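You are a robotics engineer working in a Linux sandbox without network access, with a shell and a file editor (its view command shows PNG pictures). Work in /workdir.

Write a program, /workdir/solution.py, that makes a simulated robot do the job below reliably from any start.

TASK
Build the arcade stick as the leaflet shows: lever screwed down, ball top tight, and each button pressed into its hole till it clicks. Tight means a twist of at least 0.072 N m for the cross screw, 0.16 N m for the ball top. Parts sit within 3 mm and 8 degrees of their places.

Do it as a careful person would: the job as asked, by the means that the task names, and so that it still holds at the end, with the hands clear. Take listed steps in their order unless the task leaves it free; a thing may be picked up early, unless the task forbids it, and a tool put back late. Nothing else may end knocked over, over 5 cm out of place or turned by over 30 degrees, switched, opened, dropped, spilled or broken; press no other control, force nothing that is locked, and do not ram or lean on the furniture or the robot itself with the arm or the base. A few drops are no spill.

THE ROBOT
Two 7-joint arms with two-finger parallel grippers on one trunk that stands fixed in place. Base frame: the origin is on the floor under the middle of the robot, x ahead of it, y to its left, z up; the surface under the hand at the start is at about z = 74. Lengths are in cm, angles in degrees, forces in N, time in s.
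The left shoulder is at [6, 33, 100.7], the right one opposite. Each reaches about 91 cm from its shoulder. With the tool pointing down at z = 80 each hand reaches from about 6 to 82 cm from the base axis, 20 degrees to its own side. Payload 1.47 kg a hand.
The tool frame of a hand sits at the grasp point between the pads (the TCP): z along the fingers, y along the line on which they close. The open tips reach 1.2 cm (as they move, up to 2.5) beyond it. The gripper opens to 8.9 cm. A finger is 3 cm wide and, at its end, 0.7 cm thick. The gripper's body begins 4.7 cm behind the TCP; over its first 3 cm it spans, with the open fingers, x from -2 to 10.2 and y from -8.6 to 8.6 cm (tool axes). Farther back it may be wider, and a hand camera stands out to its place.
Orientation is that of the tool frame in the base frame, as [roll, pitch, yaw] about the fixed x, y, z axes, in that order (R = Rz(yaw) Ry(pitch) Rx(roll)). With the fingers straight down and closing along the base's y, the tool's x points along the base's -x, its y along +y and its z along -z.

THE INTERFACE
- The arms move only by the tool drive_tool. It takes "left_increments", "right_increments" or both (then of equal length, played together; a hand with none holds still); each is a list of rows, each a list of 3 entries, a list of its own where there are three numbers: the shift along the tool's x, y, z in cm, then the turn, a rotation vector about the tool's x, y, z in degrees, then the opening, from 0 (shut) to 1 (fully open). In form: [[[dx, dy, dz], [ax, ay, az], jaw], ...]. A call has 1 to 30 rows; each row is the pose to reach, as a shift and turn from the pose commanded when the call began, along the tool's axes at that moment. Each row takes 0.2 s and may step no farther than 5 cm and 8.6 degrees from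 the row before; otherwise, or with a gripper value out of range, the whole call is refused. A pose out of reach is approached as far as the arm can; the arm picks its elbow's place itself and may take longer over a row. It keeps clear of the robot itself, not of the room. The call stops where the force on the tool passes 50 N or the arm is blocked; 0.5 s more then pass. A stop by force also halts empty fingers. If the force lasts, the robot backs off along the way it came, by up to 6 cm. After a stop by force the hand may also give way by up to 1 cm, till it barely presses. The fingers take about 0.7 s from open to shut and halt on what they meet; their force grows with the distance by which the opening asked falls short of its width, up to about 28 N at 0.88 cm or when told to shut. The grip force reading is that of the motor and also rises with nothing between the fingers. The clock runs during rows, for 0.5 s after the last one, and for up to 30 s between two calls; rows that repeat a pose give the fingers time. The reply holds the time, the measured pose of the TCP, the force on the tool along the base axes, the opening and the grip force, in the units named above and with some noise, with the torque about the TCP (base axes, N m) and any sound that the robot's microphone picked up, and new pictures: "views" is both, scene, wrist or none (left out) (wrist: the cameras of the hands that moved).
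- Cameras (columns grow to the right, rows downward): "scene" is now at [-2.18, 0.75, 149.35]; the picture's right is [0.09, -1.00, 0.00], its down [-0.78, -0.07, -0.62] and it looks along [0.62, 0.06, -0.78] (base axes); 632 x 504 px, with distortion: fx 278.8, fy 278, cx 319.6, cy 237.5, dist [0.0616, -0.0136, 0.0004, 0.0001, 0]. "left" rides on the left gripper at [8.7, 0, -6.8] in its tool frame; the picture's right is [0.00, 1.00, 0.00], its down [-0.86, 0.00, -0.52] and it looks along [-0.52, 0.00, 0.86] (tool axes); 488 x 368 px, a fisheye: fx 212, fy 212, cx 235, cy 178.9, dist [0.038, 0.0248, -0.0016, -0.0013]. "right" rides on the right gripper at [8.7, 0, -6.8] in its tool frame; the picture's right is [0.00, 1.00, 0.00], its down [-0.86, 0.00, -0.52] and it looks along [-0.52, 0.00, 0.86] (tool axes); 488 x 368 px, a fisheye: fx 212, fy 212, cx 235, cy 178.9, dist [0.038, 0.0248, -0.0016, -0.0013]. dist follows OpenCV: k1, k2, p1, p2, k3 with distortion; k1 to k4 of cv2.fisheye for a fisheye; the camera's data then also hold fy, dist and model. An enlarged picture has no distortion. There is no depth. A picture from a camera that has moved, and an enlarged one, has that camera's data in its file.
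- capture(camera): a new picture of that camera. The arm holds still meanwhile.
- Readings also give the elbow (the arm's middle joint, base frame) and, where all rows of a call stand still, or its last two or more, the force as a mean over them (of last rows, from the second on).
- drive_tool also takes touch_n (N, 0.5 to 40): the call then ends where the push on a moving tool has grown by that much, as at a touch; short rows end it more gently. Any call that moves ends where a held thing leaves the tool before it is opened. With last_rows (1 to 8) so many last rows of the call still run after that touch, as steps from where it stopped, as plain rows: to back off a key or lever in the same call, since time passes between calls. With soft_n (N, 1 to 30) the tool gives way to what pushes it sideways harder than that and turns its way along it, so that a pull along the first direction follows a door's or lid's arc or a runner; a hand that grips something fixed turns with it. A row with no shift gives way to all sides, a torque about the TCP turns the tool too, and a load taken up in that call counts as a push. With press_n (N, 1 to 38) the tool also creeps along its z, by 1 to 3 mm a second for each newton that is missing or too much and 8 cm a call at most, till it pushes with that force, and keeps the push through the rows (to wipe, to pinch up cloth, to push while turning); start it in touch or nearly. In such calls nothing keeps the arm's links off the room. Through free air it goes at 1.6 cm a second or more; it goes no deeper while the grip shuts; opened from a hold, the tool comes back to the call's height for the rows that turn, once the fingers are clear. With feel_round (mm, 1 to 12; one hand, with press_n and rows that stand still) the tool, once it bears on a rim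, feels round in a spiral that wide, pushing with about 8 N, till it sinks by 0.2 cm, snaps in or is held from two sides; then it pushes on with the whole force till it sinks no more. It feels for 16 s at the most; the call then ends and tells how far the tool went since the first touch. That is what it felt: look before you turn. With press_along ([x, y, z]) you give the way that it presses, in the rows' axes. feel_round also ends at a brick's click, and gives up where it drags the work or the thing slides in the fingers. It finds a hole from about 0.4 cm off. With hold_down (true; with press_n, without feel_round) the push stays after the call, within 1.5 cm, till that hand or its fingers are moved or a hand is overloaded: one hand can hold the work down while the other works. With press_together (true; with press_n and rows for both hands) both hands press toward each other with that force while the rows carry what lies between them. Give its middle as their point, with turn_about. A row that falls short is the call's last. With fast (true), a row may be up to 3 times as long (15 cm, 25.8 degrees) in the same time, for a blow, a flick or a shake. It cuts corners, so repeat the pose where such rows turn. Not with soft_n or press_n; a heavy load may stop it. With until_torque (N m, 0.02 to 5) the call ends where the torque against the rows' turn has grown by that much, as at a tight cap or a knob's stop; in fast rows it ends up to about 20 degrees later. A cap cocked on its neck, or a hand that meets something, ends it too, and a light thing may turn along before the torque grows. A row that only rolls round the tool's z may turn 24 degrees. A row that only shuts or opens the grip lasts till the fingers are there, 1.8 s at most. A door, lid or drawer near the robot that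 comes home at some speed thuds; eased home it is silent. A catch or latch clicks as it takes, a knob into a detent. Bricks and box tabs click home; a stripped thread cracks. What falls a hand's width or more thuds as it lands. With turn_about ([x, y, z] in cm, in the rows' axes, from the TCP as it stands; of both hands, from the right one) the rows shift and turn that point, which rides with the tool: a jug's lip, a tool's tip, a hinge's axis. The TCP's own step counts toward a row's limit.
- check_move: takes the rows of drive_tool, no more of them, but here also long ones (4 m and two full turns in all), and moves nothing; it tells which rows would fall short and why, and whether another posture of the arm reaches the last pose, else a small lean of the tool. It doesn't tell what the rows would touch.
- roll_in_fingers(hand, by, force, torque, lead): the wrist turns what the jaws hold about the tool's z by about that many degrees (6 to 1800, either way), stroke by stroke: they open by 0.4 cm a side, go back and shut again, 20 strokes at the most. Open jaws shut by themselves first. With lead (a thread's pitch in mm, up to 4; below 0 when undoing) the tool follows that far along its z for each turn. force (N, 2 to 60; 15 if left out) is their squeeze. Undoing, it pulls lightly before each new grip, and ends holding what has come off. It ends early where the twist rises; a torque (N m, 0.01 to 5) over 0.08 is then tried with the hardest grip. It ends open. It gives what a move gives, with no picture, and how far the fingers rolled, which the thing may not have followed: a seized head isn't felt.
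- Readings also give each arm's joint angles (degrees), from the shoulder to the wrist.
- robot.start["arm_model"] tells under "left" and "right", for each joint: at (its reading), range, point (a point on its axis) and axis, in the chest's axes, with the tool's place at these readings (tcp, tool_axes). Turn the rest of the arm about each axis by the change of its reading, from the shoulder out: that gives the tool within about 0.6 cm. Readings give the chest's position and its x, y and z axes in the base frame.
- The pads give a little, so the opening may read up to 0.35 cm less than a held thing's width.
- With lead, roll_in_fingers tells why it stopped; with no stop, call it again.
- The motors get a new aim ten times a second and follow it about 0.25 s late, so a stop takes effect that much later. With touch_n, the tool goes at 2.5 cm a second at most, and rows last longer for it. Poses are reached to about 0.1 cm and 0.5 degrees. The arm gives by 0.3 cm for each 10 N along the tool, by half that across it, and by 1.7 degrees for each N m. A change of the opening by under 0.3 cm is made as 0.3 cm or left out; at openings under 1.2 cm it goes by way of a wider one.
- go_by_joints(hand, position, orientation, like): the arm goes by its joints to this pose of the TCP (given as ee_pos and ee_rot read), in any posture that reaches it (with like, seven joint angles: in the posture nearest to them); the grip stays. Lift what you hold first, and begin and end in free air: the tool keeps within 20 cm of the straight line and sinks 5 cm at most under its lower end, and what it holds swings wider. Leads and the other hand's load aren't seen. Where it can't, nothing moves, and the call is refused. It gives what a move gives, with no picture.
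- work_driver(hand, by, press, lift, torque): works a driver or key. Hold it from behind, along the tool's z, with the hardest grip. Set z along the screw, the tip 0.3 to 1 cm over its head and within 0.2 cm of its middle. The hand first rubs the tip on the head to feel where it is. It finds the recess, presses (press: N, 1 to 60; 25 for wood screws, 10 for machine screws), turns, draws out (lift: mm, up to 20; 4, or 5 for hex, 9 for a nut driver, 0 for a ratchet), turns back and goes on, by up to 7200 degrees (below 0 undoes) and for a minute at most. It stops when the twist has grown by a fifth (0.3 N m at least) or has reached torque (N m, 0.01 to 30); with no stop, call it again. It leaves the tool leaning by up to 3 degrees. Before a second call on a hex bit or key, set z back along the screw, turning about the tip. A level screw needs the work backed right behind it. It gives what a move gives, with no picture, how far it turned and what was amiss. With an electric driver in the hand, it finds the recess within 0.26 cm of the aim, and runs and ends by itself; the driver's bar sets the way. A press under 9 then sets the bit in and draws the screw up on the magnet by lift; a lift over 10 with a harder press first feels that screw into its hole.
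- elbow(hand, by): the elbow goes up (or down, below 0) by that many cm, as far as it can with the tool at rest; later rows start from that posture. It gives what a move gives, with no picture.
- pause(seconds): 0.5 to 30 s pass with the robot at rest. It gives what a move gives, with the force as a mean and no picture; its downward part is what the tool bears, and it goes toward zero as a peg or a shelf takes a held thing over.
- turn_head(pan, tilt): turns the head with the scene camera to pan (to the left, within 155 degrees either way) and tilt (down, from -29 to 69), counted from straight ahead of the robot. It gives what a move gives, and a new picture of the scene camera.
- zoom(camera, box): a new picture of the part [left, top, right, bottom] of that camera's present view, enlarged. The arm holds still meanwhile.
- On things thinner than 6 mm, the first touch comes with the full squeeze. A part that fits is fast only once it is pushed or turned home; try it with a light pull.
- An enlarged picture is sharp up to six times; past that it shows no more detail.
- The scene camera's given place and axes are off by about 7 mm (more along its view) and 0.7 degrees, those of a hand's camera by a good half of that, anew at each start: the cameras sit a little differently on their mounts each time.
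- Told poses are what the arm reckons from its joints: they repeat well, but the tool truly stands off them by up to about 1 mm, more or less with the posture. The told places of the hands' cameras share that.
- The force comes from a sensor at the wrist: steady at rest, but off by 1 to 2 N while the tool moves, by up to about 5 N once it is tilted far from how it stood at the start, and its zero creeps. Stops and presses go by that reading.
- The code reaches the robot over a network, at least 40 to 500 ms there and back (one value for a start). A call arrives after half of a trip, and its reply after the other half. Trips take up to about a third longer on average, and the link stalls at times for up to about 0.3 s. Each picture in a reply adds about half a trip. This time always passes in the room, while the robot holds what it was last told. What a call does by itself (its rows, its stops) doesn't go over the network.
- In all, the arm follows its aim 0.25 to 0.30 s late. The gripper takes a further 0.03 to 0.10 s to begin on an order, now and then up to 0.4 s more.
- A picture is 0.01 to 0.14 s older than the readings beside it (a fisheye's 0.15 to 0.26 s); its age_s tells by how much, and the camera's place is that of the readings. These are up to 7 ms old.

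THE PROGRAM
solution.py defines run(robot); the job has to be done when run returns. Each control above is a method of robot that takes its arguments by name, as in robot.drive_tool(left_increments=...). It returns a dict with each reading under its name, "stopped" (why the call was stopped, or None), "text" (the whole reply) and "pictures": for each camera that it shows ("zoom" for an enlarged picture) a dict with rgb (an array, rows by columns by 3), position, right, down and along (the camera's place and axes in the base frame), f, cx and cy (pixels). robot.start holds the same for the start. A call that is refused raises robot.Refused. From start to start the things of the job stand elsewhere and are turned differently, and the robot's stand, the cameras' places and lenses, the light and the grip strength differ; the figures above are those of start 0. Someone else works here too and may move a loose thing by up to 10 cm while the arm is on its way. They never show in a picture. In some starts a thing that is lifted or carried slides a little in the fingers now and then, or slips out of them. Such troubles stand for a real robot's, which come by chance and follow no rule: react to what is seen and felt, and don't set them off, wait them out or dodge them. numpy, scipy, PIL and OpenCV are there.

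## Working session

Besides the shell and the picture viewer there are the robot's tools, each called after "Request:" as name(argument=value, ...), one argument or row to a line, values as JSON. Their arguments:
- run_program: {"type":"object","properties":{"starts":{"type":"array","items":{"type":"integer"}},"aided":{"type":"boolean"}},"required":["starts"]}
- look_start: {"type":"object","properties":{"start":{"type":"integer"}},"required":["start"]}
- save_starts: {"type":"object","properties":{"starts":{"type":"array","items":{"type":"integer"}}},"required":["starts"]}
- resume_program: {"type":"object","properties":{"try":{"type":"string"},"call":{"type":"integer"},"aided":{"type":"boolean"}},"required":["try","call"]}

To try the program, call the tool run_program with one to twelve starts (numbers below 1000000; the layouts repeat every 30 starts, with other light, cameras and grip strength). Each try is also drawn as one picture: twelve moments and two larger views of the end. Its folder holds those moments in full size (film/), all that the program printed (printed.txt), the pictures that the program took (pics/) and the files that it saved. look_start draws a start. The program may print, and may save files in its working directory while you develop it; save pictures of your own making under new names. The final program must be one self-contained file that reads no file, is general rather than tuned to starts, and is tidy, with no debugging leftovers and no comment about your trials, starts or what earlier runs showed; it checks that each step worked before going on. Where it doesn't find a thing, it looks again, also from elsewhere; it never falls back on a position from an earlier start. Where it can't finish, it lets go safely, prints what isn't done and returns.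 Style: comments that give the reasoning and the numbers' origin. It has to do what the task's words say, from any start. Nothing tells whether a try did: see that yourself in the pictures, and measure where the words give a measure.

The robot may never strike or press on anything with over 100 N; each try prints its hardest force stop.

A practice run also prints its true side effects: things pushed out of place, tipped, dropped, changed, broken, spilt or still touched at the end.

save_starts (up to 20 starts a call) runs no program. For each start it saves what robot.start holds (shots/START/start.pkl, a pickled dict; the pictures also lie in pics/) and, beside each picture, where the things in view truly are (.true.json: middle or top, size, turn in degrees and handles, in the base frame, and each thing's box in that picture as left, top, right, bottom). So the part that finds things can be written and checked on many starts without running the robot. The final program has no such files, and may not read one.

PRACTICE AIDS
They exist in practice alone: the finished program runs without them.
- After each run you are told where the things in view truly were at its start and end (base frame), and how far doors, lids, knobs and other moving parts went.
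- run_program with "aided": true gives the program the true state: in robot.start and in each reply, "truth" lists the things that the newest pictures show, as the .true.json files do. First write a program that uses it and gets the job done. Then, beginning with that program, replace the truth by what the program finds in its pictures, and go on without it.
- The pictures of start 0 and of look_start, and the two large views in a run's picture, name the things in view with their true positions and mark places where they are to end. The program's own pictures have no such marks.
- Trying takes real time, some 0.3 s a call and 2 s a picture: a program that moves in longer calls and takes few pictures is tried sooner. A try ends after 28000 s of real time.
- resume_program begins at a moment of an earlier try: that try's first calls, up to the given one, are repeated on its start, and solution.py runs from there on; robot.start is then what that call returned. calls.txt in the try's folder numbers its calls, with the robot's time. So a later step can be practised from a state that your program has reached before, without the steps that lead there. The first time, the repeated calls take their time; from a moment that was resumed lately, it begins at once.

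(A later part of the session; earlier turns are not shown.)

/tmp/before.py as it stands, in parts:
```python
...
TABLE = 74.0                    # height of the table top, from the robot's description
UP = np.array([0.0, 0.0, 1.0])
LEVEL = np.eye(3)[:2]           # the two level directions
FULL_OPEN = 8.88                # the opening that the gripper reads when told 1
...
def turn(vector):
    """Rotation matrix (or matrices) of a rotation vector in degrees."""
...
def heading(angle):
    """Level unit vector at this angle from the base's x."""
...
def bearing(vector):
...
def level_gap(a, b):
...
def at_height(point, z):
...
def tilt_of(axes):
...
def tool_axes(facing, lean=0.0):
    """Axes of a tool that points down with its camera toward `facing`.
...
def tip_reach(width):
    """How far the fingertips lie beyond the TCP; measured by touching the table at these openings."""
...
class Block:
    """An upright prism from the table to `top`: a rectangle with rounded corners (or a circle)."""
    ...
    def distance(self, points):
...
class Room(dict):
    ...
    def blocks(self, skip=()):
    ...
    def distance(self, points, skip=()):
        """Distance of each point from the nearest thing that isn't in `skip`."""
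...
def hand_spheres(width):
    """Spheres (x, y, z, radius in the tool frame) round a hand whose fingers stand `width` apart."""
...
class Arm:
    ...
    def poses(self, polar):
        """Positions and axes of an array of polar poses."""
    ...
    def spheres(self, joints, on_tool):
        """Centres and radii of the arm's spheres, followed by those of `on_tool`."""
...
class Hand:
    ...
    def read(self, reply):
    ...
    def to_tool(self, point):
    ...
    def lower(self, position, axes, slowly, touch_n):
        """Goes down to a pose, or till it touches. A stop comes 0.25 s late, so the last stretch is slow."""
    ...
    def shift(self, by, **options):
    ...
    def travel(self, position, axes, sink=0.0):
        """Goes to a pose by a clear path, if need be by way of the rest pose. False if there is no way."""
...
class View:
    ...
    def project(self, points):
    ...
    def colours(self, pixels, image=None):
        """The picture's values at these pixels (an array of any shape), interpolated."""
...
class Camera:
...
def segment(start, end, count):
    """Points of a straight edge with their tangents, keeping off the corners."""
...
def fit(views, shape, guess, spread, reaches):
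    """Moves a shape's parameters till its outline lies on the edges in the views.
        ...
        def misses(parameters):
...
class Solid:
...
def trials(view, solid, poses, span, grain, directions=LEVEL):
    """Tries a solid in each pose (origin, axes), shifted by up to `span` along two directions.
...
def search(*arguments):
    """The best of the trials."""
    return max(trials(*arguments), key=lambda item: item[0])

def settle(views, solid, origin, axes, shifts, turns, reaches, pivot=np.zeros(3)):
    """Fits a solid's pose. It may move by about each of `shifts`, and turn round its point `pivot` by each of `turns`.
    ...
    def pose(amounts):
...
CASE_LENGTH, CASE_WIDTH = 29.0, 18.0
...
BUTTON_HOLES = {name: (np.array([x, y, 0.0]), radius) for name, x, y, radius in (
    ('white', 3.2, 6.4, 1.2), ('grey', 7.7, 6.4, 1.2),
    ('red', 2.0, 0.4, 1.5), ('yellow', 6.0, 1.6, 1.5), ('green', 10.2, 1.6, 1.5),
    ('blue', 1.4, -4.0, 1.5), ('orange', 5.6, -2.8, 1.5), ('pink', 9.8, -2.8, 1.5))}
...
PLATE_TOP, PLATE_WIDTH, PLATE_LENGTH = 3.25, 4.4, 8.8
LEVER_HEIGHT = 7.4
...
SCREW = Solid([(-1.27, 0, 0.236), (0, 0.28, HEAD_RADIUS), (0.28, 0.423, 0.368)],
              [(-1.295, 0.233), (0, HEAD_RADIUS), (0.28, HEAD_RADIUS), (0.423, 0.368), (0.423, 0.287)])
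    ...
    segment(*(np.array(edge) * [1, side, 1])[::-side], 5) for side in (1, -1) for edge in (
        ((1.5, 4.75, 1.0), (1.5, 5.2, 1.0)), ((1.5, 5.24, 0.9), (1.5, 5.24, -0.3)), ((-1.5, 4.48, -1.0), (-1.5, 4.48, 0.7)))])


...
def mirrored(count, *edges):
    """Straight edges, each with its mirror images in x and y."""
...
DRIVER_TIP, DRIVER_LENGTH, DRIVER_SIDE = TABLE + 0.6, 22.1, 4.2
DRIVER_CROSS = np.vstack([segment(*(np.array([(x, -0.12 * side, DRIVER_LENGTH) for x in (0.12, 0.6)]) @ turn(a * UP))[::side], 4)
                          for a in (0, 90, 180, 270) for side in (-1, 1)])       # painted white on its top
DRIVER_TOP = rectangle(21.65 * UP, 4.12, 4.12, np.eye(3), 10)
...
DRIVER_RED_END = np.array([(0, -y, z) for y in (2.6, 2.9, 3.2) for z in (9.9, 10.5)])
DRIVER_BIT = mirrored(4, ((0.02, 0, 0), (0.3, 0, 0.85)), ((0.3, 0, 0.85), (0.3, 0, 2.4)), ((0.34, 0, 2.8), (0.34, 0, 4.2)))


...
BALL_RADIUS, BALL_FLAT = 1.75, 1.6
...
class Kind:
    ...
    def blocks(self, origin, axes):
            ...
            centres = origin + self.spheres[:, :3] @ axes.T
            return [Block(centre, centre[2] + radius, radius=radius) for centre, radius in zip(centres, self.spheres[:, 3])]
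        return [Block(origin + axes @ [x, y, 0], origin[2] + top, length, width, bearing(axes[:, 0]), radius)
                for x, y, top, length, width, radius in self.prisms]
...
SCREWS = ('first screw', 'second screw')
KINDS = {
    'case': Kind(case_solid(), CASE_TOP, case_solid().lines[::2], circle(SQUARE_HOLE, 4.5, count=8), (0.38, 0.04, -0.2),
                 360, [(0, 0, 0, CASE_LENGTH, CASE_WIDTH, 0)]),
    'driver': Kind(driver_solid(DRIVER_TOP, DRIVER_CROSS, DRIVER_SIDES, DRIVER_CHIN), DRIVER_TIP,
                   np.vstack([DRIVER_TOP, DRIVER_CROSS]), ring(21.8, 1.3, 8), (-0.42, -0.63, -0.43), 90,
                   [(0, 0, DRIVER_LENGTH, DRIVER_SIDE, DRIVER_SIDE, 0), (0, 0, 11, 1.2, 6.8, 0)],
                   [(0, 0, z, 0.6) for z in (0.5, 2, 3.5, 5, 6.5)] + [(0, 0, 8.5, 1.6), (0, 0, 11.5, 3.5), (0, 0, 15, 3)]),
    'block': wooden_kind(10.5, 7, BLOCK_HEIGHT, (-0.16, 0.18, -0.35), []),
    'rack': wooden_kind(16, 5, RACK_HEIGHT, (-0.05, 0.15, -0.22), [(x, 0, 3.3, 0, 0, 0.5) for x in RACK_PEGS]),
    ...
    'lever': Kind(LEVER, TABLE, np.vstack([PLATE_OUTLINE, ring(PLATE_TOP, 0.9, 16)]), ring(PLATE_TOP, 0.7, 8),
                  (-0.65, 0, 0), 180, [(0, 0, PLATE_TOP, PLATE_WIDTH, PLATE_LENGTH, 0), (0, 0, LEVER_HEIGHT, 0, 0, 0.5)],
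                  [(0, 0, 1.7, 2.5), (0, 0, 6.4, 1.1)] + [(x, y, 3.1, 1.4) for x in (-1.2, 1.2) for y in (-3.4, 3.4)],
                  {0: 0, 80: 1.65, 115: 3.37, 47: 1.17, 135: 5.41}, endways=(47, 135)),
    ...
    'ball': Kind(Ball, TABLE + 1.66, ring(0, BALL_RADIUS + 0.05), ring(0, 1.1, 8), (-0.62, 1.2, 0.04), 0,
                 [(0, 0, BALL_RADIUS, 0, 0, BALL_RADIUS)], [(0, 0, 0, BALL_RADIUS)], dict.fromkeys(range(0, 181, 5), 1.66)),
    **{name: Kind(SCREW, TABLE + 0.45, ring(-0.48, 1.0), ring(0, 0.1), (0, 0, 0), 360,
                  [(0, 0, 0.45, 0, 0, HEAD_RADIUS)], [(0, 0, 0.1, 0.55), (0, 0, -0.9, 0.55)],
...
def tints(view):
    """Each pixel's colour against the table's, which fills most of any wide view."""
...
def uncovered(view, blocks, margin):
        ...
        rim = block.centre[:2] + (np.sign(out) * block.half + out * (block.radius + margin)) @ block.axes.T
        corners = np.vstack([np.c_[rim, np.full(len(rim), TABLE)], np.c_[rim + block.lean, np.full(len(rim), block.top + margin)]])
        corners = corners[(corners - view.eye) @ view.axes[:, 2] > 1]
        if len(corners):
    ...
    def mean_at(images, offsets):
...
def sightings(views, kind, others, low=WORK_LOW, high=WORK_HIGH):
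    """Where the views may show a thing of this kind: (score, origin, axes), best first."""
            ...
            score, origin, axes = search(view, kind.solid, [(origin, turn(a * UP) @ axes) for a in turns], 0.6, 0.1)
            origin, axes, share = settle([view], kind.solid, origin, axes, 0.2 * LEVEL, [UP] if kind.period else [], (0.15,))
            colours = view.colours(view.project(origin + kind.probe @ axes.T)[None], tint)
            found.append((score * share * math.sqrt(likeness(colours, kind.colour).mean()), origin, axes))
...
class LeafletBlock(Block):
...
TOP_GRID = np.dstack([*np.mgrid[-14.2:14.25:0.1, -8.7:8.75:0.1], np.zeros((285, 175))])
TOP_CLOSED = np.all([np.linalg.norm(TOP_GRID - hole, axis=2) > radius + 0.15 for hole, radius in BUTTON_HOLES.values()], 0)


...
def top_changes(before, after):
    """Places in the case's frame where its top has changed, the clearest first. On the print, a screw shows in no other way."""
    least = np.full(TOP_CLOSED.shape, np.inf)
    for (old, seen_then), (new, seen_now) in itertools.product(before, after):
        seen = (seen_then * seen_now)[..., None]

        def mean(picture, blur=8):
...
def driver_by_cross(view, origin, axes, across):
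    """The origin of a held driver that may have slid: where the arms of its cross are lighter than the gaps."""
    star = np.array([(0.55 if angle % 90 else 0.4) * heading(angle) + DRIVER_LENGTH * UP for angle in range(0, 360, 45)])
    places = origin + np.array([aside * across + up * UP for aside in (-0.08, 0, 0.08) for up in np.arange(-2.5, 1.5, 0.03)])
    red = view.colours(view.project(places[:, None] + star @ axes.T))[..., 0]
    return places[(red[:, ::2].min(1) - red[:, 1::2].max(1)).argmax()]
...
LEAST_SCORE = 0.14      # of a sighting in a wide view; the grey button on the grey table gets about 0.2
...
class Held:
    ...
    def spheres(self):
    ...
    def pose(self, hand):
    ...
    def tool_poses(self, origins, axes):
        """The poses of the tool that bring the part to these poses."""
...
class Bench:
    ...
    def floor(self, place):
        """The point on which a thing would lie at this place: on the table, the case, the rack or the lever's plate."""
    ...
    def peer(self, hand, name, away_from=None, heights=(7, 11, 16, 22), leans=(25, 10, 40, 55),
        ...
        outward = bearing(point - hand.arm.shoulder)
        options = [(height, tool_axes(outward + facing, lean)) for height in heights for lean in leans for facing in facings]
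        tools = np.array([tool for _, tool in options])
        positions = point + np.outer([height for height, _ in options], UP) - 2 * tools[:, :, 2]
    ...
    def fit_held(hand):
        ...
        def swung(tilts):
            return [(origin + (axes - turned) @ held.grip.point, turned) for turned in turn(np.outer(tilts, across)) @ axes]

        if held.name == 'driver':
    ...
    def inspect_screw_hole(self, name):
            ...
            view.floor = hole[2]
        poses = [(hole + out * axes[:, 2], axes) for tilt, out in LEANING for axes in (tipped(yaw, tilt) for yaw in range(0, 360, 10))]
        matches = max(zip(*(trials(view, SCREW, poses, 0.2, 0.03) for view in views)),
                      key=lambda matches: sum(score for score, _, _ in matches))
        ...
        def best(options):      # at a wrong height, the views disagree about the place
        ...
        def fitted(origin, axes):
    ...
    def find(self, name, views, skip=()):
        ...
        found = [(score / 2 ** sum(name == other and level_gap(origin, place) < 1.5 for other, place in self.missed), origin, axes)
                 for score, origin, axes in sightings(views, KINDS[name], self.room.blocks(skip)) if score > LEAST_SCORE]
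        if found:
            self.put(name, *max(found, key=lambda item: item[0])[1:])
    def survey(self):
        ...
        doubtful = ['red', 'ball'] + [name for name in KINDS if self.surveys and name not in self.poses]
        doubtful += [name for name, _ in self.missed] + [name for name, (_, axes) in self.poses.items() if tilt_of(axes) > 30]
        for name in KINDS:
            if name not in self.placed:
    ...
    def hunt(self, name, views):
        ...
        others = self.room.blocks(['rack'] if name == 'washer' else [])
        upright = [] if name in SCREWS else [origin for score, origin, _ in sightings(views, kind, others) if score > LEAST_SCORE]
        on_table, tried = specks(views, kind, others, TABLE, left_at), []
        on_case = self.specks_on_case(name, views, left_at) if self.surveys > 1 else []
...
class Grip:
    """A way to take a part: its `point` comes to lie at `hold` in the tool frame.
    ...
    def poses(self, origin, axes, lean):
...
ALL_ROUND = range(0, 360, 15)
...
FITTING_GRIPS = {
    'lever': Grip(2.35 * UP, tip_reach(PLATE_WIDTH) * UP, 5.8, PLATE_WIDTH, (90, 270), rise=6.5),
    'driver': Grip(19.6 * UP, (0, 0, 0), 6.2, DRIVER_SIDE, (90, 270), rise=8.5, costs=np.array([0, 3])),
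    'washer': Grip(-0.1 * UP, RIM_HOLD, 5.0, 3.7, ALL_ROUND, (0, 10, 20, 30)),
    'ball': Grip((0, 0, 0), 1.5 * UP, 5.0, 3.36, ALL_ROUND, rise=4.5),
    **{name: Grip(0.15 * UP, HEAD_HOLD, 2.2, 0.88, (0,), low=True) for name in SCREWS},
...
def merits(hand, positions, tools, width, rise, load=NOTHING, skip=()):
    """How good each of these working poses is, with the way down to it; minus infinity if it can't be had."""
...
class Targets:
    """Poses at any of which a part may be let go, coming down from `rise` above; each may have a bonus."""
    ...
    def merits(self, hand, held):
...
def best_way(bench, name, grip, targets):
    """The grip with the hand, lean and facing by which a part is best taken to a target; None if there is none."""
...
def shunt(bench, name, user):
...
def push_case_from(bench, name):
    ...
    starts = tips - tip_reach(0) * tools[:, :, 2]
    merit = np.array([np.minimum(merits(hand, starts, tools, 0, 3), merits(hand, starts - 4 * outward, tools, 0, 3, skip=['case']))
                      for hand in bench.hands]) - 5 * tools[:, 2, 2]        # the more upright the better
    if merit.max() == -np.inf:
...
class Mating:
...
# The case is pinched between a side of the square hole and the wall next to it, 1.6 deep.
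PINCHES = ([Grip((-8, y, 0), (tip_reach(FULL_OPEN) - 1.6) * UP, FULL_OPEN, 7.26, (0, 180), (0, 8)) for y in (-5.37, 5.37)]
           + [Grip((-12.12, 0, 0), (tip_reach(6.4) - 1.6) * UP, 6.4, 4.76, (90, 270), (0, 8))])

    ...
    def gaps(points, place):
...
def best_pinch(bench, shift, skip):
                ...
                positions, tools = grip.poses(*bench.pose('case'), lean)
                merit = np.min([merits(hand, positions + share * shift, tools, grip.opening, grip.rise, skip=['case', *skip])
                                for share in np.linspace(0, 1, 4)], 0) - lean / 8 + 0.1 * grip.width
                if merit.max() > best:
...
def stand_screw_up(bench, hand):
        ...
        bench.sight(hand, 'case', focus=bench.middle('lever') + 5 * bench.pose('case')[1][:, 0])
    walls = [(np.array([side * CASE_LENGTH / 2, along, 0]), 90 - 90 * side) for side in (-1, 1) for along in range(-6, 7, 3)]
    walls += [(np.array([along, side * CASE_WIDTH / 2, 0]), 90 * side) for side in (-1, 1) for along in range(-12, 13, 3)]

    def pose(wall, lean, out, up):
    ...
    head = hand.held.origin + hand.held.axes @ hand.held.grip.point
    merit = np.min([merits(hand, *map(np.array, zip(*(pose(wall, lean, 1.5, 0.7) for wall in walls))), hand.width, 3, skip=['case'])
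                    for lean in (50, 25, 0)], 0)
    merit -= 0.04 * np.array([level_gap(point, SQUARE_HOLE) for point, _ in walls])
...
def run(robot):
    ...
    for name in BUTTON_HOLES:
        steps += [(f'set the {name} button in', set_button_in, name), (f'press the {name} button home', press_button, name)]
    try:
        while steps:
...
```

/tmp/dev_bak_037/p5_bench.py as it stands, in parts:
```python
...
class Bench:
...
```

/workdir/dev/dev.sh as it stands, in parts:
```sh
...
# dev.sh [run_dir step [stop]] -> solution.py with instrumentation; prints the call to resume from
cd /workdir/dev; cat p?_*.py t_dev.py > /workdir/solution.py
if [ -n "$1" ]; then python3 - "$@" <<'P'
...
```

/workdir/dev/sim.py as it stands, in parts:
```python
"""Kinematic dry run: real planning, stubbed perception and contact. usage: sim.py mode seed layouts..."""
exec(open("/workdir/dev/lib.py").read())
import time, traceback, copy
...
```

```bash
cd /workdir/dev; rm -rf /tmp/bak_c15; mkdir /tmp/bak_c15; cp p?_*.py /tmp/bak_c15/
cat > /tmp/wrap.py <<'EOF'
import re
# (file,line): ('b', text_before_break, indent_anchor or int) | ('c',) comment goes above | ('r', new text)
E = {
('p1_core.py',196):('c','The damping grows with the error, or it overshoots near a straight joint.'),
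('p1_core.py',234):('r',"""        at_end = ((joints < self.low + 4) | (joints > self.high - 4)).any(-1)
        return at_end | (joints[..., 3] < 38) | (joints[..., 3] > 168)"""),
('p1_core.py',302):('r',"""        rows = [[self.to_tool(p).tolist(), s.tolist(), jaw] for p, s in zip(positions, spins)]
        return {self.name + '_increments': rows}"""),
('p1_core.py',369):('c',"The other arm's upper part counts as a thing too."),
('p1_core.py',370):('r',"""        things = np.minimum(self.room.distance(centres, skip), body)
        return (things - radii).min(1), (centres[..., 2] - TABLE - radii).min(1)"""),
('p1_core.py',395):('r',"""        heights, radii = (84, 88, 93, 98, 104, 110), (80, 60, 48, 36)
        for height, furthest, righted in itertools.product(heights, radii, {False, *leaning}):"""),
('p1_core.py',411):('r','''        """The routes again, with the two corners next to one end pushed aside by chance, to get round the driver."""'''),
('p1_core.py',432):('r','''        """A clear path to a pose, as positions and axes, that leaves the arm room to `sink` there; else None."""'''),
('p1_core.py',444):('r',"""        padded = np.array([np.pad(path, ((0, longest - len(path)), (0, 0)), 'edge') for path in paths])
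        positions, turned = self.arm.poses(padded)"""),
('p1_core.py',448):('r',"""        on_tool = (np.vstack([hand_spheres(self.width), self.held.spheres()]) if self.held
                   else hand_spheres(self.opening))"""),
('p2_view.py',88):('c','A box of twice 28 pixels is enlarged six times, the most that stays sharp.'),
('p2_view.py',113):('r',"""    signs = np.array([(1, -1), (1, 1), (-1, 1), (-1, -1), (1, -1)])
    corners = centre + (signs * [length / 2, width / 2]) @ axes[:, :2].T"""),
('p2_view.py',205):('r',"""    enters, leaves = np.maximum(ends.min(0), nearest - half), np.minimum(ends.max(0), nearest + half)
    return (inside > 0) & (np.maximum(enters, 0) < leaves)"""),
('p2_view.py',252):('r',"""                count = int(np.clip(5 * (top - bottom) / radius, 2, 12))
                lines.append(segment(foot + bottom * UP, foot + top * UP, count))"""),
('p3_parts.py',58):('r',"""        ((1.5, 4.75, 1.0), (1.5, 5.2, 1.0)), ((1.5, 5.24, 0.9), (1.5, 5.24, -0.3)),
        ((-1.5, 4.48, -1.0), (-1.5, 4.48, 0.7)))])"""),
('p3_parts.py',110):('r',"""DRIVER_CROSS = np.vstack([      # painted white on its top
    segment(*(np.array([(x, -0.12 * side, DRIVER_LENGTH) for x in (0.12, 0.6)]) @ turn(a * UP))[::side], 4)"""),
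('p3_parts.py',111):('r',"""    for a in (0, 90, 180, 270) for side in (-1, 1)])"""),
('p3_parts.py',116):('r',"""DRIVER_BIT = mirrored(4, ((0.02, 0, 0), (0.3, 0, 0.85)), ((0.3, 0, 0.85), (0.3, 0, 2.4)),
                      ((0.34, 0, 2.8), (0.34, 0, 4.2)))"""),
('p4_find.py',34):('r',"""            return [Block(centre, centre[2] + radius, radius=radius)
                    for centre, radius in zip(centres, self.spheres[:, 3])]"""),
('p4_find.py',69):('r',"""                   [(0, 0, z, 0.6) for z in (0.5, 2, 3.5, 5, 6.5)]
                   + [(0, 0, 8.5, 1.6), (0, 0, 11.5, 3.5), (0, 0, 15, 3)]),"""),
('p4_find.py',75):('r',"""                  (-0.65, 0, 0), 180,
                  [(0, 0, PLATE_TOP, PLATE_WIDTH, PLATE_LENGTH, 0), (0, 0, LEVER_HEIGHT, 0, 0, 0.5)],"""),
('p4_find.py',80):('r',"""                 [(0, 0, BALL_RADIUS, 0, 0, BALL_RADIUS)], [(0, 0, 0, BALL_RADIUS)],
                 dict.fromkeys(range(0, 181, 5), 1.66)),"""),
('p4_find.py',106):('r',"""        corners = np.vstack([np.c_[rim, np.full(len(rim), TABLE)],
                             np.c_[rim + block.lean, np.full(len(rim), block.top + margin)]])"""),
('p4_find.py',149):('r',"""        colour = mean_at([alike] * len(kind.probe), kind.probe @ axes.T)
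        score = mean_at([edges[way] for way in ways], flat[:, 0]) * np.sqrt(colour)"""),
('p4_find.py',169):('r',"""            origin, axes, share = settle([view], kind.solid, origin, axes, 0.2 * LEVEL,
                                         [UP] if kind.period else [], (0.15,))"""),
('p4_find.py',231):('r',"""            merit = (strength[tuple(peak)] - line) * bare[rows, columns].mean() ** (2 / size)
            place = points[tuple(peak)]"""),
('p4_find.py',239):('r',"""TOP_CLOSED = np.all([np.linalg.norm(TOP_GRID - hole, axis=2) > radius + 0.15
                     for hole, radius in BUTTON_HOLES.values()], 0)"""),
('p4_find.py',250):('r',"""            picture = cv2.GaussianBlur(view.colours(pixels) / np.median(view.rgb), (0, 0), 1)
            pictures.append((picture, seen.astype(np.float32)))"""),
('p4_find.py',255):('r','''    """Places in the case's frame where its top has changed, the clearest first.

    On the print, a screw shows in no other way.
    """'''),
('p4_find.py',261):('r',"""            weight = cv2.GaussianBlur(seen, (0, 0), blur)[..., None] + 1e-6
            return cv2.GaussianBlur(picture * seen, (0, 0), blur) / weight"""),
('p4_find.py',306):('r',"""    star = np.array([(0.55 if angle % 90 else 0.4) * heading(angle) + DRIVER_LENGTH * UP
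                     for angle in range(0, 360, 45)])"""),
('p4_find.py',307):('r',"""    places = origin + np.array([aside * across + up * UP
                                for aside in (-0.08, 0, 0.08) for up in np.arange(-2.5, 1.5, 0.03)])"""),
('p5_bench.py',111):('r',"""        options = [(height, tool_axes(outward + facing, lean))
                   for height in heights for lean in leans for facing in facings]"""),
('p5_bench.py',130):('r',"""        lies_on_case = name in SCREWS and self.floor(origin)[2] > TABLE and abs(tilt_of(axes) - 80) < 1
        tilts = (0, -12, 12) if lies_on_case else (0,)"""),
('p5_bench.py',164):('r',"""            return [(origin + (axes - turned) @ held.grip.point, turned)
                    for turned in turn(np.outer(tilts, across)) @ axes]"""),
('p5_bench.py',257):('r',"""        poses = [(hole + out * axes[:, 2], axes)
                 for tilt, out in LEANING for axes in (tipped(yaw, tilt) for yaw in range(0, 360, 10))]"""),
('p5_bench.py',297):('c',"The case's print may make one end look like the other."),
('p5_bench.py',298):('r',"""            fits = [settle(views, SCREW, origin + (axes - way) @ kind.centre, way, np.diag([0.1, 0.1, 0.06]),"""),
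('p5_bench.py',299):('r',"""                           [3 * UP], (0.15, 0.1, 0.06, 0.03), kind.centre) for way in ways]"""),
('p5_bench.py',300):('r',"""            origin, axes, share = max(fits, key=lambda fit: fit[2])"""),
('p5_bench.py',308):('r',"""            fits = [fitted(*best(zip(*(trials(view, kind.solid, way, span, grain) for view in views)))[1:])"""),
('p5_bench.py',309):('r',"""                    for way in ways if way]
            share, origin, axes = max(fits, key=lambda fit: fit[0])"""),
('p5_bench.py',333):('r',"""        def misses(origin):
            return sum(name == other and level_gap(origin, place) < 1.5 for other, place in self.missed)

        found = [(score / 2 ** misses(origin), origin, axes)"""),
('p5_bench.py',334):('r',"""                 for score, origin, axes in sightings(views, KINDS[name], self.room.blocks(skip))
                 if score > LEAST_SCORE]"""),
('p5_bench.py',352):('r',"""        doubtful += [name for name, _ in self.missed]
        doubtful += [name for name, (_, axes) in self.poses.items() if tilt_of(axes) > 30]"""),
('p5_bench.py',389):('r','''        """Measures the driver from close by. Its top is square, so the block and the bar tell how it is turned."""'''),
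('p5_bench.py',398):('r',"""            poses = [(at_height(origin, TABLE), turned)]
            return sum(search(view, KINDS['block'].solid, poses, 0.5, 0.1)[0] for view in views)"""),
('p5_bench.py',401):('r',"""            end = origin + DRIVER_RED_END @ turned.T
            reds = [view.colours(view.project(end)[None], tints(view))[..., 1] > 0.6 for view in views]"""),
('p5_bench.py',439):('r',"""        upright = [] if name in SCREWS else [origin for score, origin, _ in sightings(views, kind, others)
                                             if score > LEAST_SCORE]"""),
('p5_bench.py',442):('c',"The lever's plate mirrors too much for a screw to show on it as a speck."),
('p5_bench.py',448):('c','A speck may be just one end of the part.'),
('p6_handling.py',125):('r',"""            above = hand.held.tool_poses(self.origins[k] + self.rise * UP, self.axes[k])
            if merit[k] > -np.inf and hand.travel(*above, self.rise):"""),
('p6_handling.py',215):('r','''    """Targets for a part at this tilt, `drop` above free spots of the table where `user` can take it upright."""'''),
('p6_handling.py',242):('r',"""        # An early touch may be on something unseen. If it is as early elsewhere, the part has slid in the fingers."""),
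('p6_handling.py',264):('r','''    """Moves a part, as it lies, to a free spot in the upright reach of the hand `user`. False if there is no way."""'''),
('p6_handling.py',286):('r',"""    merit = np.array([np.minimum(merits(hand, starts, tools, 0, 3),
                                 merits(hand, starts - 4 * outward, tools, 0, 3, skip=['case']))"""),
('p6_handling.py',294):('r',"""    met_wall = (not hand.lower(starts[k], tools[k], slowly=1.0, touch_n=5)
                and hand.shift(-3 * outward, step=0.2, touch_n=5))"""),
('p6_handling.py',309):('r',"""    neighbours = [other for other in sorted(gaps, key=gaps.get) if gaps[other] < 9]
    return push_case_from(bench, name) or any(shunt(bench, other, user) for other in neighbours)"""),
('p7_steps.py',11):('r',"""PINCHES = ([Grip((-8, y, 0), (tip_reach(FULL_OPEN) - 1.6) * UP, FULL_OPEN, 7.26, (0, 180), (0, 8))
            for y in (-5.37, 5.37)]"""),
('p7_steps.py',33):('r',"""                merit = np.min([merits(hand, positions + share * shift, tools, grip.opening, grip.rise,
                                       skip=['case', *skip])"""),
('p7_steps.py',53):('c','A part that has to be moved first costs as much as 10 cm of sliding.'),
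('p7_steps.py',70):('r',"""            yaw = bearing(axes[:, 0])
            bench.room['path'] = [Block(origin + share * shift, TABLE, CASE_LENGTH, CASE_WIDTH, yaw, 1.5)"""),
('p7_steps.py',138):('r',"""    walls = [(np.array([side * CASE_LENGTH / 2, along, 0]), 90 - 90 * side)
             for side in (-1, 1) for along in range(-6, 7, 3)]"""),
('p7_steps.py',139):('r',"""    walls += [(np.array([along, side * CASE_WIDTH / 2, 0]), 90 * side)
              for side in (-1, 1) for along in range(-12, 13, 3)]"""),
('p7_steps.py',147):('r',"""    merit = np.min([merits(hand, *map(np.array, zip(*(pose(wall, lean, 1.5, 0.7) for wall in walls))),
                           hand.width, 3, skip=['case'])"""),
('p7_steps.py',249):('r',"""        targets = Targets(origin, np.array([tipped(yaw, 0) for yaw in ALL_ROUND]), 1.0)
        way = best_way(bench, 'ball', FITTING_GRIPS['ball'], targets)"""),
('p7_steps.py',367):('r',"""        steps += [(f'set the {name} button in', set_button_in, name),
                  (f'press the {name} button home', press_button, name)]"""),
}
import glob,os
for f in sorted(glob.glob('/tmp/bak_c15/p?_*.py')):
    b=os.path.basename(f); L=open(f).read().split('\n')
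    for (ff,n),e in E.items():
        if ff!=b: continue
        if e[0]=='r': L[n-1]=e[1]
        else:
            code=re.sub(r'\s{2,}#.*$','',L[n-1]); ind=re.match(r'\s*',code).group()
            L[n-1]=ind+'# '+e[1]+'\n'+code
    s='\n'.join(L)
    s=s.replace('"""The best of the trials."""','"""The best of the placings."""')
    s=re.sub(r'\btrials\(','placings(',s)
    open('/workdir/dev/'+b,'w').write(s)
EOF
python3 /tmp/wrap.py; ./mk.sh p?_*.py; python3 undef.py /workdir/solution.py 1; awk 'length($0)>120 {print FNR": "$0}' /workdir/solution.py; grep -n "trials" *.py dev.sh | head; python3 - <<'EOF'
import ast,difflib
def norm(p):
    t=ast.parse(open(p).read().replace('placings','trials'))
    for n in ast.walk(t):
        if isinstance(n,(ast.FunctionDef,ast.ClassDef,ast.Module)) and n.body and isinstance(n.body[0],ast.Expr) and isinstance(getattr(n.body[0],'value',None),ast.Constant):
            n.body=n.body[1:] or [ast.Pass()]
    return ast.unparse(t).split('\n')
print('\n'.join(l for l in difflib.unified_diff(norm('/tmp/before.py'),norm('/workdir/solution.py'),n=1,lineterm='') if not l.startswith('@@'))[:16000])
EOF
```

```text
ok
unused ['run']
--- 
+++ 
     def strained(self, joints):
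-        return ((joints < self.low + 4) | (joints > self.high - 4)).any(-1) | (joints[..., 3] < 38) | (joints[..., 3] > 168)
+        at_end = ((joints < self.low + 4) | (joints > self.high - 4)).any(-1)
+        return at_end | (joints[..., 3] < 38) | (joints[..., 3] > 168)
 
         jaw = float(np.clip(self.opening / FULL_OPEN, 0, 1))
-        return {self.name + '_increments': [[self.to_tool(p).tolist(), s.tolist(), jaw] for p, s in zip(positions, spins)]}
+        rows = [[self.to_tool(p).tolist(), s.tolist(), jaw] for p, s in zip(positions, spins)]
+        return {self.name + '_increments': rows}
 
         body = np.linalg.norm((centres - self.partner.arm.shoulder)[..., :2], axis=2) - 10
-        return ((np.minimum(self.room.distance(centres, skip), body) - radii).min(1), (centres[..., 2] - TABLE - radii).min(1))
+        things = np.minimum(self.room.distance(centres, skip), body)
+        return ((things - radii).min(1), (centres[..., 2] - TABLE - radii).min(1))
 
         leaning = [math.hypot(*end[3:5]) > 18 for end in (here, goal)]
-        for height, furthest, righted in itertools.product((84, 88, 93, 98, 104, 110), (80, 60, 48, 36), {False, *leaning}):
+        heights, radii = ((84, 88, 93, 98, 104, 110), (80, 60, 48, 36))
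+        for height, furthest, righted in itertools.product(heights, radii, {False, *leaning}):
             if height < max(here[2], goal[2]) - 5 or 80 > furthest > max(here[1], goal[1]):
         longest = max(map(len, paths))
-        positions, turned = self.arm.poses(np.array([np.pad(p, ((0, longest - len(p)), (0, 0)), 'edge') for p in paths]))
+        padded = np.array([np.pad(path, ((0, longest - len(path)), (0, 0)), 'edge') for path in paths])
+        positions, turned = self.arm.poses(padded)
         joints, able = self.rehearse(positions, turned)
 def rectangle(centre, length, width, axes, count):
-    corners = centre + np.array([(1, -1), (1, 1), (-1, 1), (-1, -1), (1, -1)]) * [length / 2, width / 2] @ axes[:, :2].T
+    signs = np.array([(1, -1), (1, 1), (-1, 1), (-1, -1), (1, -1)])
+    corners = centre + signs * [length / 2, width / 2] @ axes[:, :2].T
     return np.vstack([segment(a, b, count) for a, b in zip(corners[:-1], corners[1:])])
     half = np.sqrt(np.maximum(inside, 0))
-    return (inside > 0) & (np.maximum(np.maximum(ends.min(0), nearest - half), 0) < np.minimum(ends.max(0), nearest + half))
+    enters, leaves = (np.maximum(ends.min(0), nearest - half), np.minimum(ends.max(0), nearest + half))
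+    return (inside > 0) & (np.maximum(enters, 0) < leaves)
 
                 foot = radius * heading(bearing(eye) + side)
-                lines.append(segment(foot + bottom * UP, foot + top * UP, int(np.clip(5 * (top - bottom) / radius, 2, 12))))
+                count = int(np.clip(5 * (top - bottom) / radius, 2, 12))
+                lines.append(segment(foot + bottom * UP, foot + top * UP, count))
                 blunt.append(np.zeros(len(lines[-1]), bool))
         ways = np.round(np.arctan2(-flat[:, 1, 1], flat[:, 1, 0]) * EDGE_WAYS / np.pi).astype(int) % EDGE_WAYS
-        score = mean_at([edges[way] for way in ways], flat[:, 0]) * np.sqrt(mean_at([alike] * len(kind.probe), kind.probe @ axes.T))
+        colour = mean_at([alike] * len(kind.probe), kind.probe @ axes.T)
+        score = mean_at([edges[way] for way in ways], flat[:, 0]) * np.sqrt(colour)
         best_yaw[score > best] = yaw
             line = strength[rows, columns].reshape(2, -1).min(0).max()
-            merit, place = ((strength[tuple(peak)] - line) * bare[rows, columns].mean() ** (2 / size), points[tuple(peak)])
+            merit = (strength[tuple(peak)] - line) * bare[rows, columns].mean() ** (2 / size)
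+            place = points[tuple(peak)]
             if merit > 0.035 / size and (not behind_hand(view, place + ring(0, size, 8)[:, 0]).any()):
         if share > 0.5 and seen.mean() > 0.1:
-            pictures.append((cv2.GaussianBlur(view.colours(pixels) / np.median(view.rgb), (0, 0), 1), seen.astype(np.float32)))
+            picture = cv2.GaussianBlur(view.colours(pixels) / np.median(view.rgb), (0, 0), 1)
+            pictures.append((picture, seen.astype(np.float32)))
     return pictures
         def mean(picture, blur=8):
-            return cv2.GaussianBlur(picture * seen, (0, 0), blur) / (cv2.GaussianBlur(seen, (0, 0), blur)[..., None] + 1e-06)
+            weight = cv2.GaussianBlur(seen, (0, 0), blur)[..., None] + 1e-06
+            return cv2.GaussianBlur(picture * seen, (0, 0), blur) / weight
         level_then, level_now = (mean(old), mean(new))
         grain = float(np.clip(kind.size / 25, 0.04, 0.12))
-        tilts = (0, -12, 12) if name in SCREWS and self.floor(origin)[2] > TABLE and (abs(tilt_of(axes) - 80) < 1) else (0,)
+        lies_on_case = name in SCREWS and self.floor(origin)[2] > TABLE and (abs(tilt_of(axes) - 80) < 1)
+        tilts = (0, -12, 12) if lies_on_case else (0,)
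         poses = [(origin, turn(a * UP) @ axes @ turn([0, tilt, 0])) for a in turns for tilt in tilts]
             ways = [axes] if floor == TABLE else [axes, turn(180 * UP) @ axes]
-            origin, axes, share = max((settle(views, SCREW, origin + (axes - way) @ kind.centre, way, np.diag([0.1, 0.1, 0.06]), [3 * UP], (0.15, 0.1, 0.06, 0.03), kind.centre) for way in ways), key=lambda fit: fit[2])
+            fits = [settle(views, SCREW, origin + (axes - way) @ kind.centre, way, np.diag([0.1, 0.1, 0.06]), [3 * UP], (0.15, 0.1, 0.06, 0.03), kind.centre) for way in ways]
+            origin, axes, share = max(fits, key=lambda fit: fit[2])
             there = score > 0.76 if floor == TABLE else score + share > 1.1 and self.floor(origin)[2] > TABLE
             grain = 0.15 if name == 'lever' else 0.08
-            share, origin, axes = max((fitted(*best(zip(*(trials(view, kind.solid, way, span, grain) for view in views)))[1:]) for way in ways if way), key=lambda fit: fit[0])
+            fits = [fitted(*best(zip(*(trials(view, kind.solid, way, span, grain) for view in views)))[1:]) for way in ways if way]
+            share, origin, axes = max(fits, key=lambda fit: fit[0])
             there = share > least_share(name)
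     def find(self, name, views, skip=()):
-        found = [(score / 2 ** sum((name == other and level_gap(origin, place) < 1.5 for other, place in self.missed)), origin, axes) for score, origin, axes in sightings(views, KINDS[name], self.room.blocks(skip)) if score > LEAST_SCORE]
+
+        def misses(origin):
+            return sum((name == other and level_gap(origin, place) < 1.5 for other, place in self.missed))
+        found = [(score / 2 ** misses(origin), origin, axes) for score, origin, axes in sightings(views, KINDS[name], self.room.blocks(skip)) if score > LEAST_SCORE]
         if found:
         doubtful = ['red', 'ball'] + [name for name in KINDS if self.surveys and name not in self.poses]
-        doubtful += [name for name, _ in self.missed] + [name for name, (_, axes) in self.poses.items() if tilt_of(axes) > 30]
+        doubtful += [name for name, _ in self.missed]
+        doubtful += [name for name, (_, axes) in self.poses.items() if tilt_of(axes) > 30]
         for name in KINDS:
         def block_score(turned):
-            return sum((search(view, KINDS['block'].solid, [(at_height(origin, TABLE), turned)], 0.5, 0.1)[0] for view in views))
+            poses = [(at_height(origin, TABLE), turned)]
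+            return sum((search(view, KINDS['block'].solid, poses, 0.5, 0.1)[0] for view in views))
 
         def bar_score(turned):
-            reds = [view.colours(view.project(origin + DRIVER_RED_END @ turned.T)[None], tints(view))[..., 1] > 0.6 for view in views]
+            end = origin + DRIVER_RED_END @ turned.T
+            reds = [view.colours(view.project(end)[None], tints(view))[..., 1] > 0.6 for view in views]
             return (np.sum(reds), turned[:, 1] @ (origin - hand.arm.shoulder))
         for k in np.argsort(-merit)[:12]:
-            if merit[k] > -np.inf and hand.travel(*hand.held.tool_poses(self.origins[k] + self.rise * UP, self.axes[k]), self.rise):
+            above = hand.held.tool_poses(self.origins[k] + self.rise * UP, self.axes[k])
+            if merit[k] > -np.inf and hand.travel(*above, self.rise):
                 return (self.origins[k], self.axes[k])
     gaps = {other: level_gap(bench.middle(other), bench.middle(name)) for other in MOVING_GRIPS if other in bench.poses and other not in (name, *bench.placed)}
-    return push_case_from(bench, name) or any((shunt(bench, other, user) for other in sorted(gaps, key=gaps.get) if gaps[other] < 9))
+    neighbours = [other for other in sorted(gaps, key=gaps.get) if gaps[other] < 9]
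+    return push_case_from(bench, name) or any((shunt(bench, other, user) for other in neighbours))
 
         for name in in_way:
-            bench.room['path'] = [Block(origin + share * shift, TABLE, CASE_LENGTH, CASE_WIDTH, bearing(axes[:, 0]), 1.5) for share in np.linspace(0, 1, 5)]
+            yaw = bearing(axes[:, 0])
+            bench.room['path'] = [Block(origin + share * shift, TABLE, CASE_LENGTH, CASE_WIDTH, yaw, 1.5) for share in np.linspace(0, 1, 5)]
             try:
     if level_gap(origin, bench.seat('ball')[0]) < 0.5:
-        way = best_way(bench, 'ball', FITTING_GRIPS['ball'], Targets(origin, np.array([tipped(yaw, 0) for yaw in ALL_ROUND]), 1.0))
+        targets = Targets(origin, np.array([tipped(yaw, 0) for yaw in ALL_ROUND]), 1.0)
+        way = best_way(bench, 'ball', FITTING_GRIPS['ball'], targets)
         if way is None:
```

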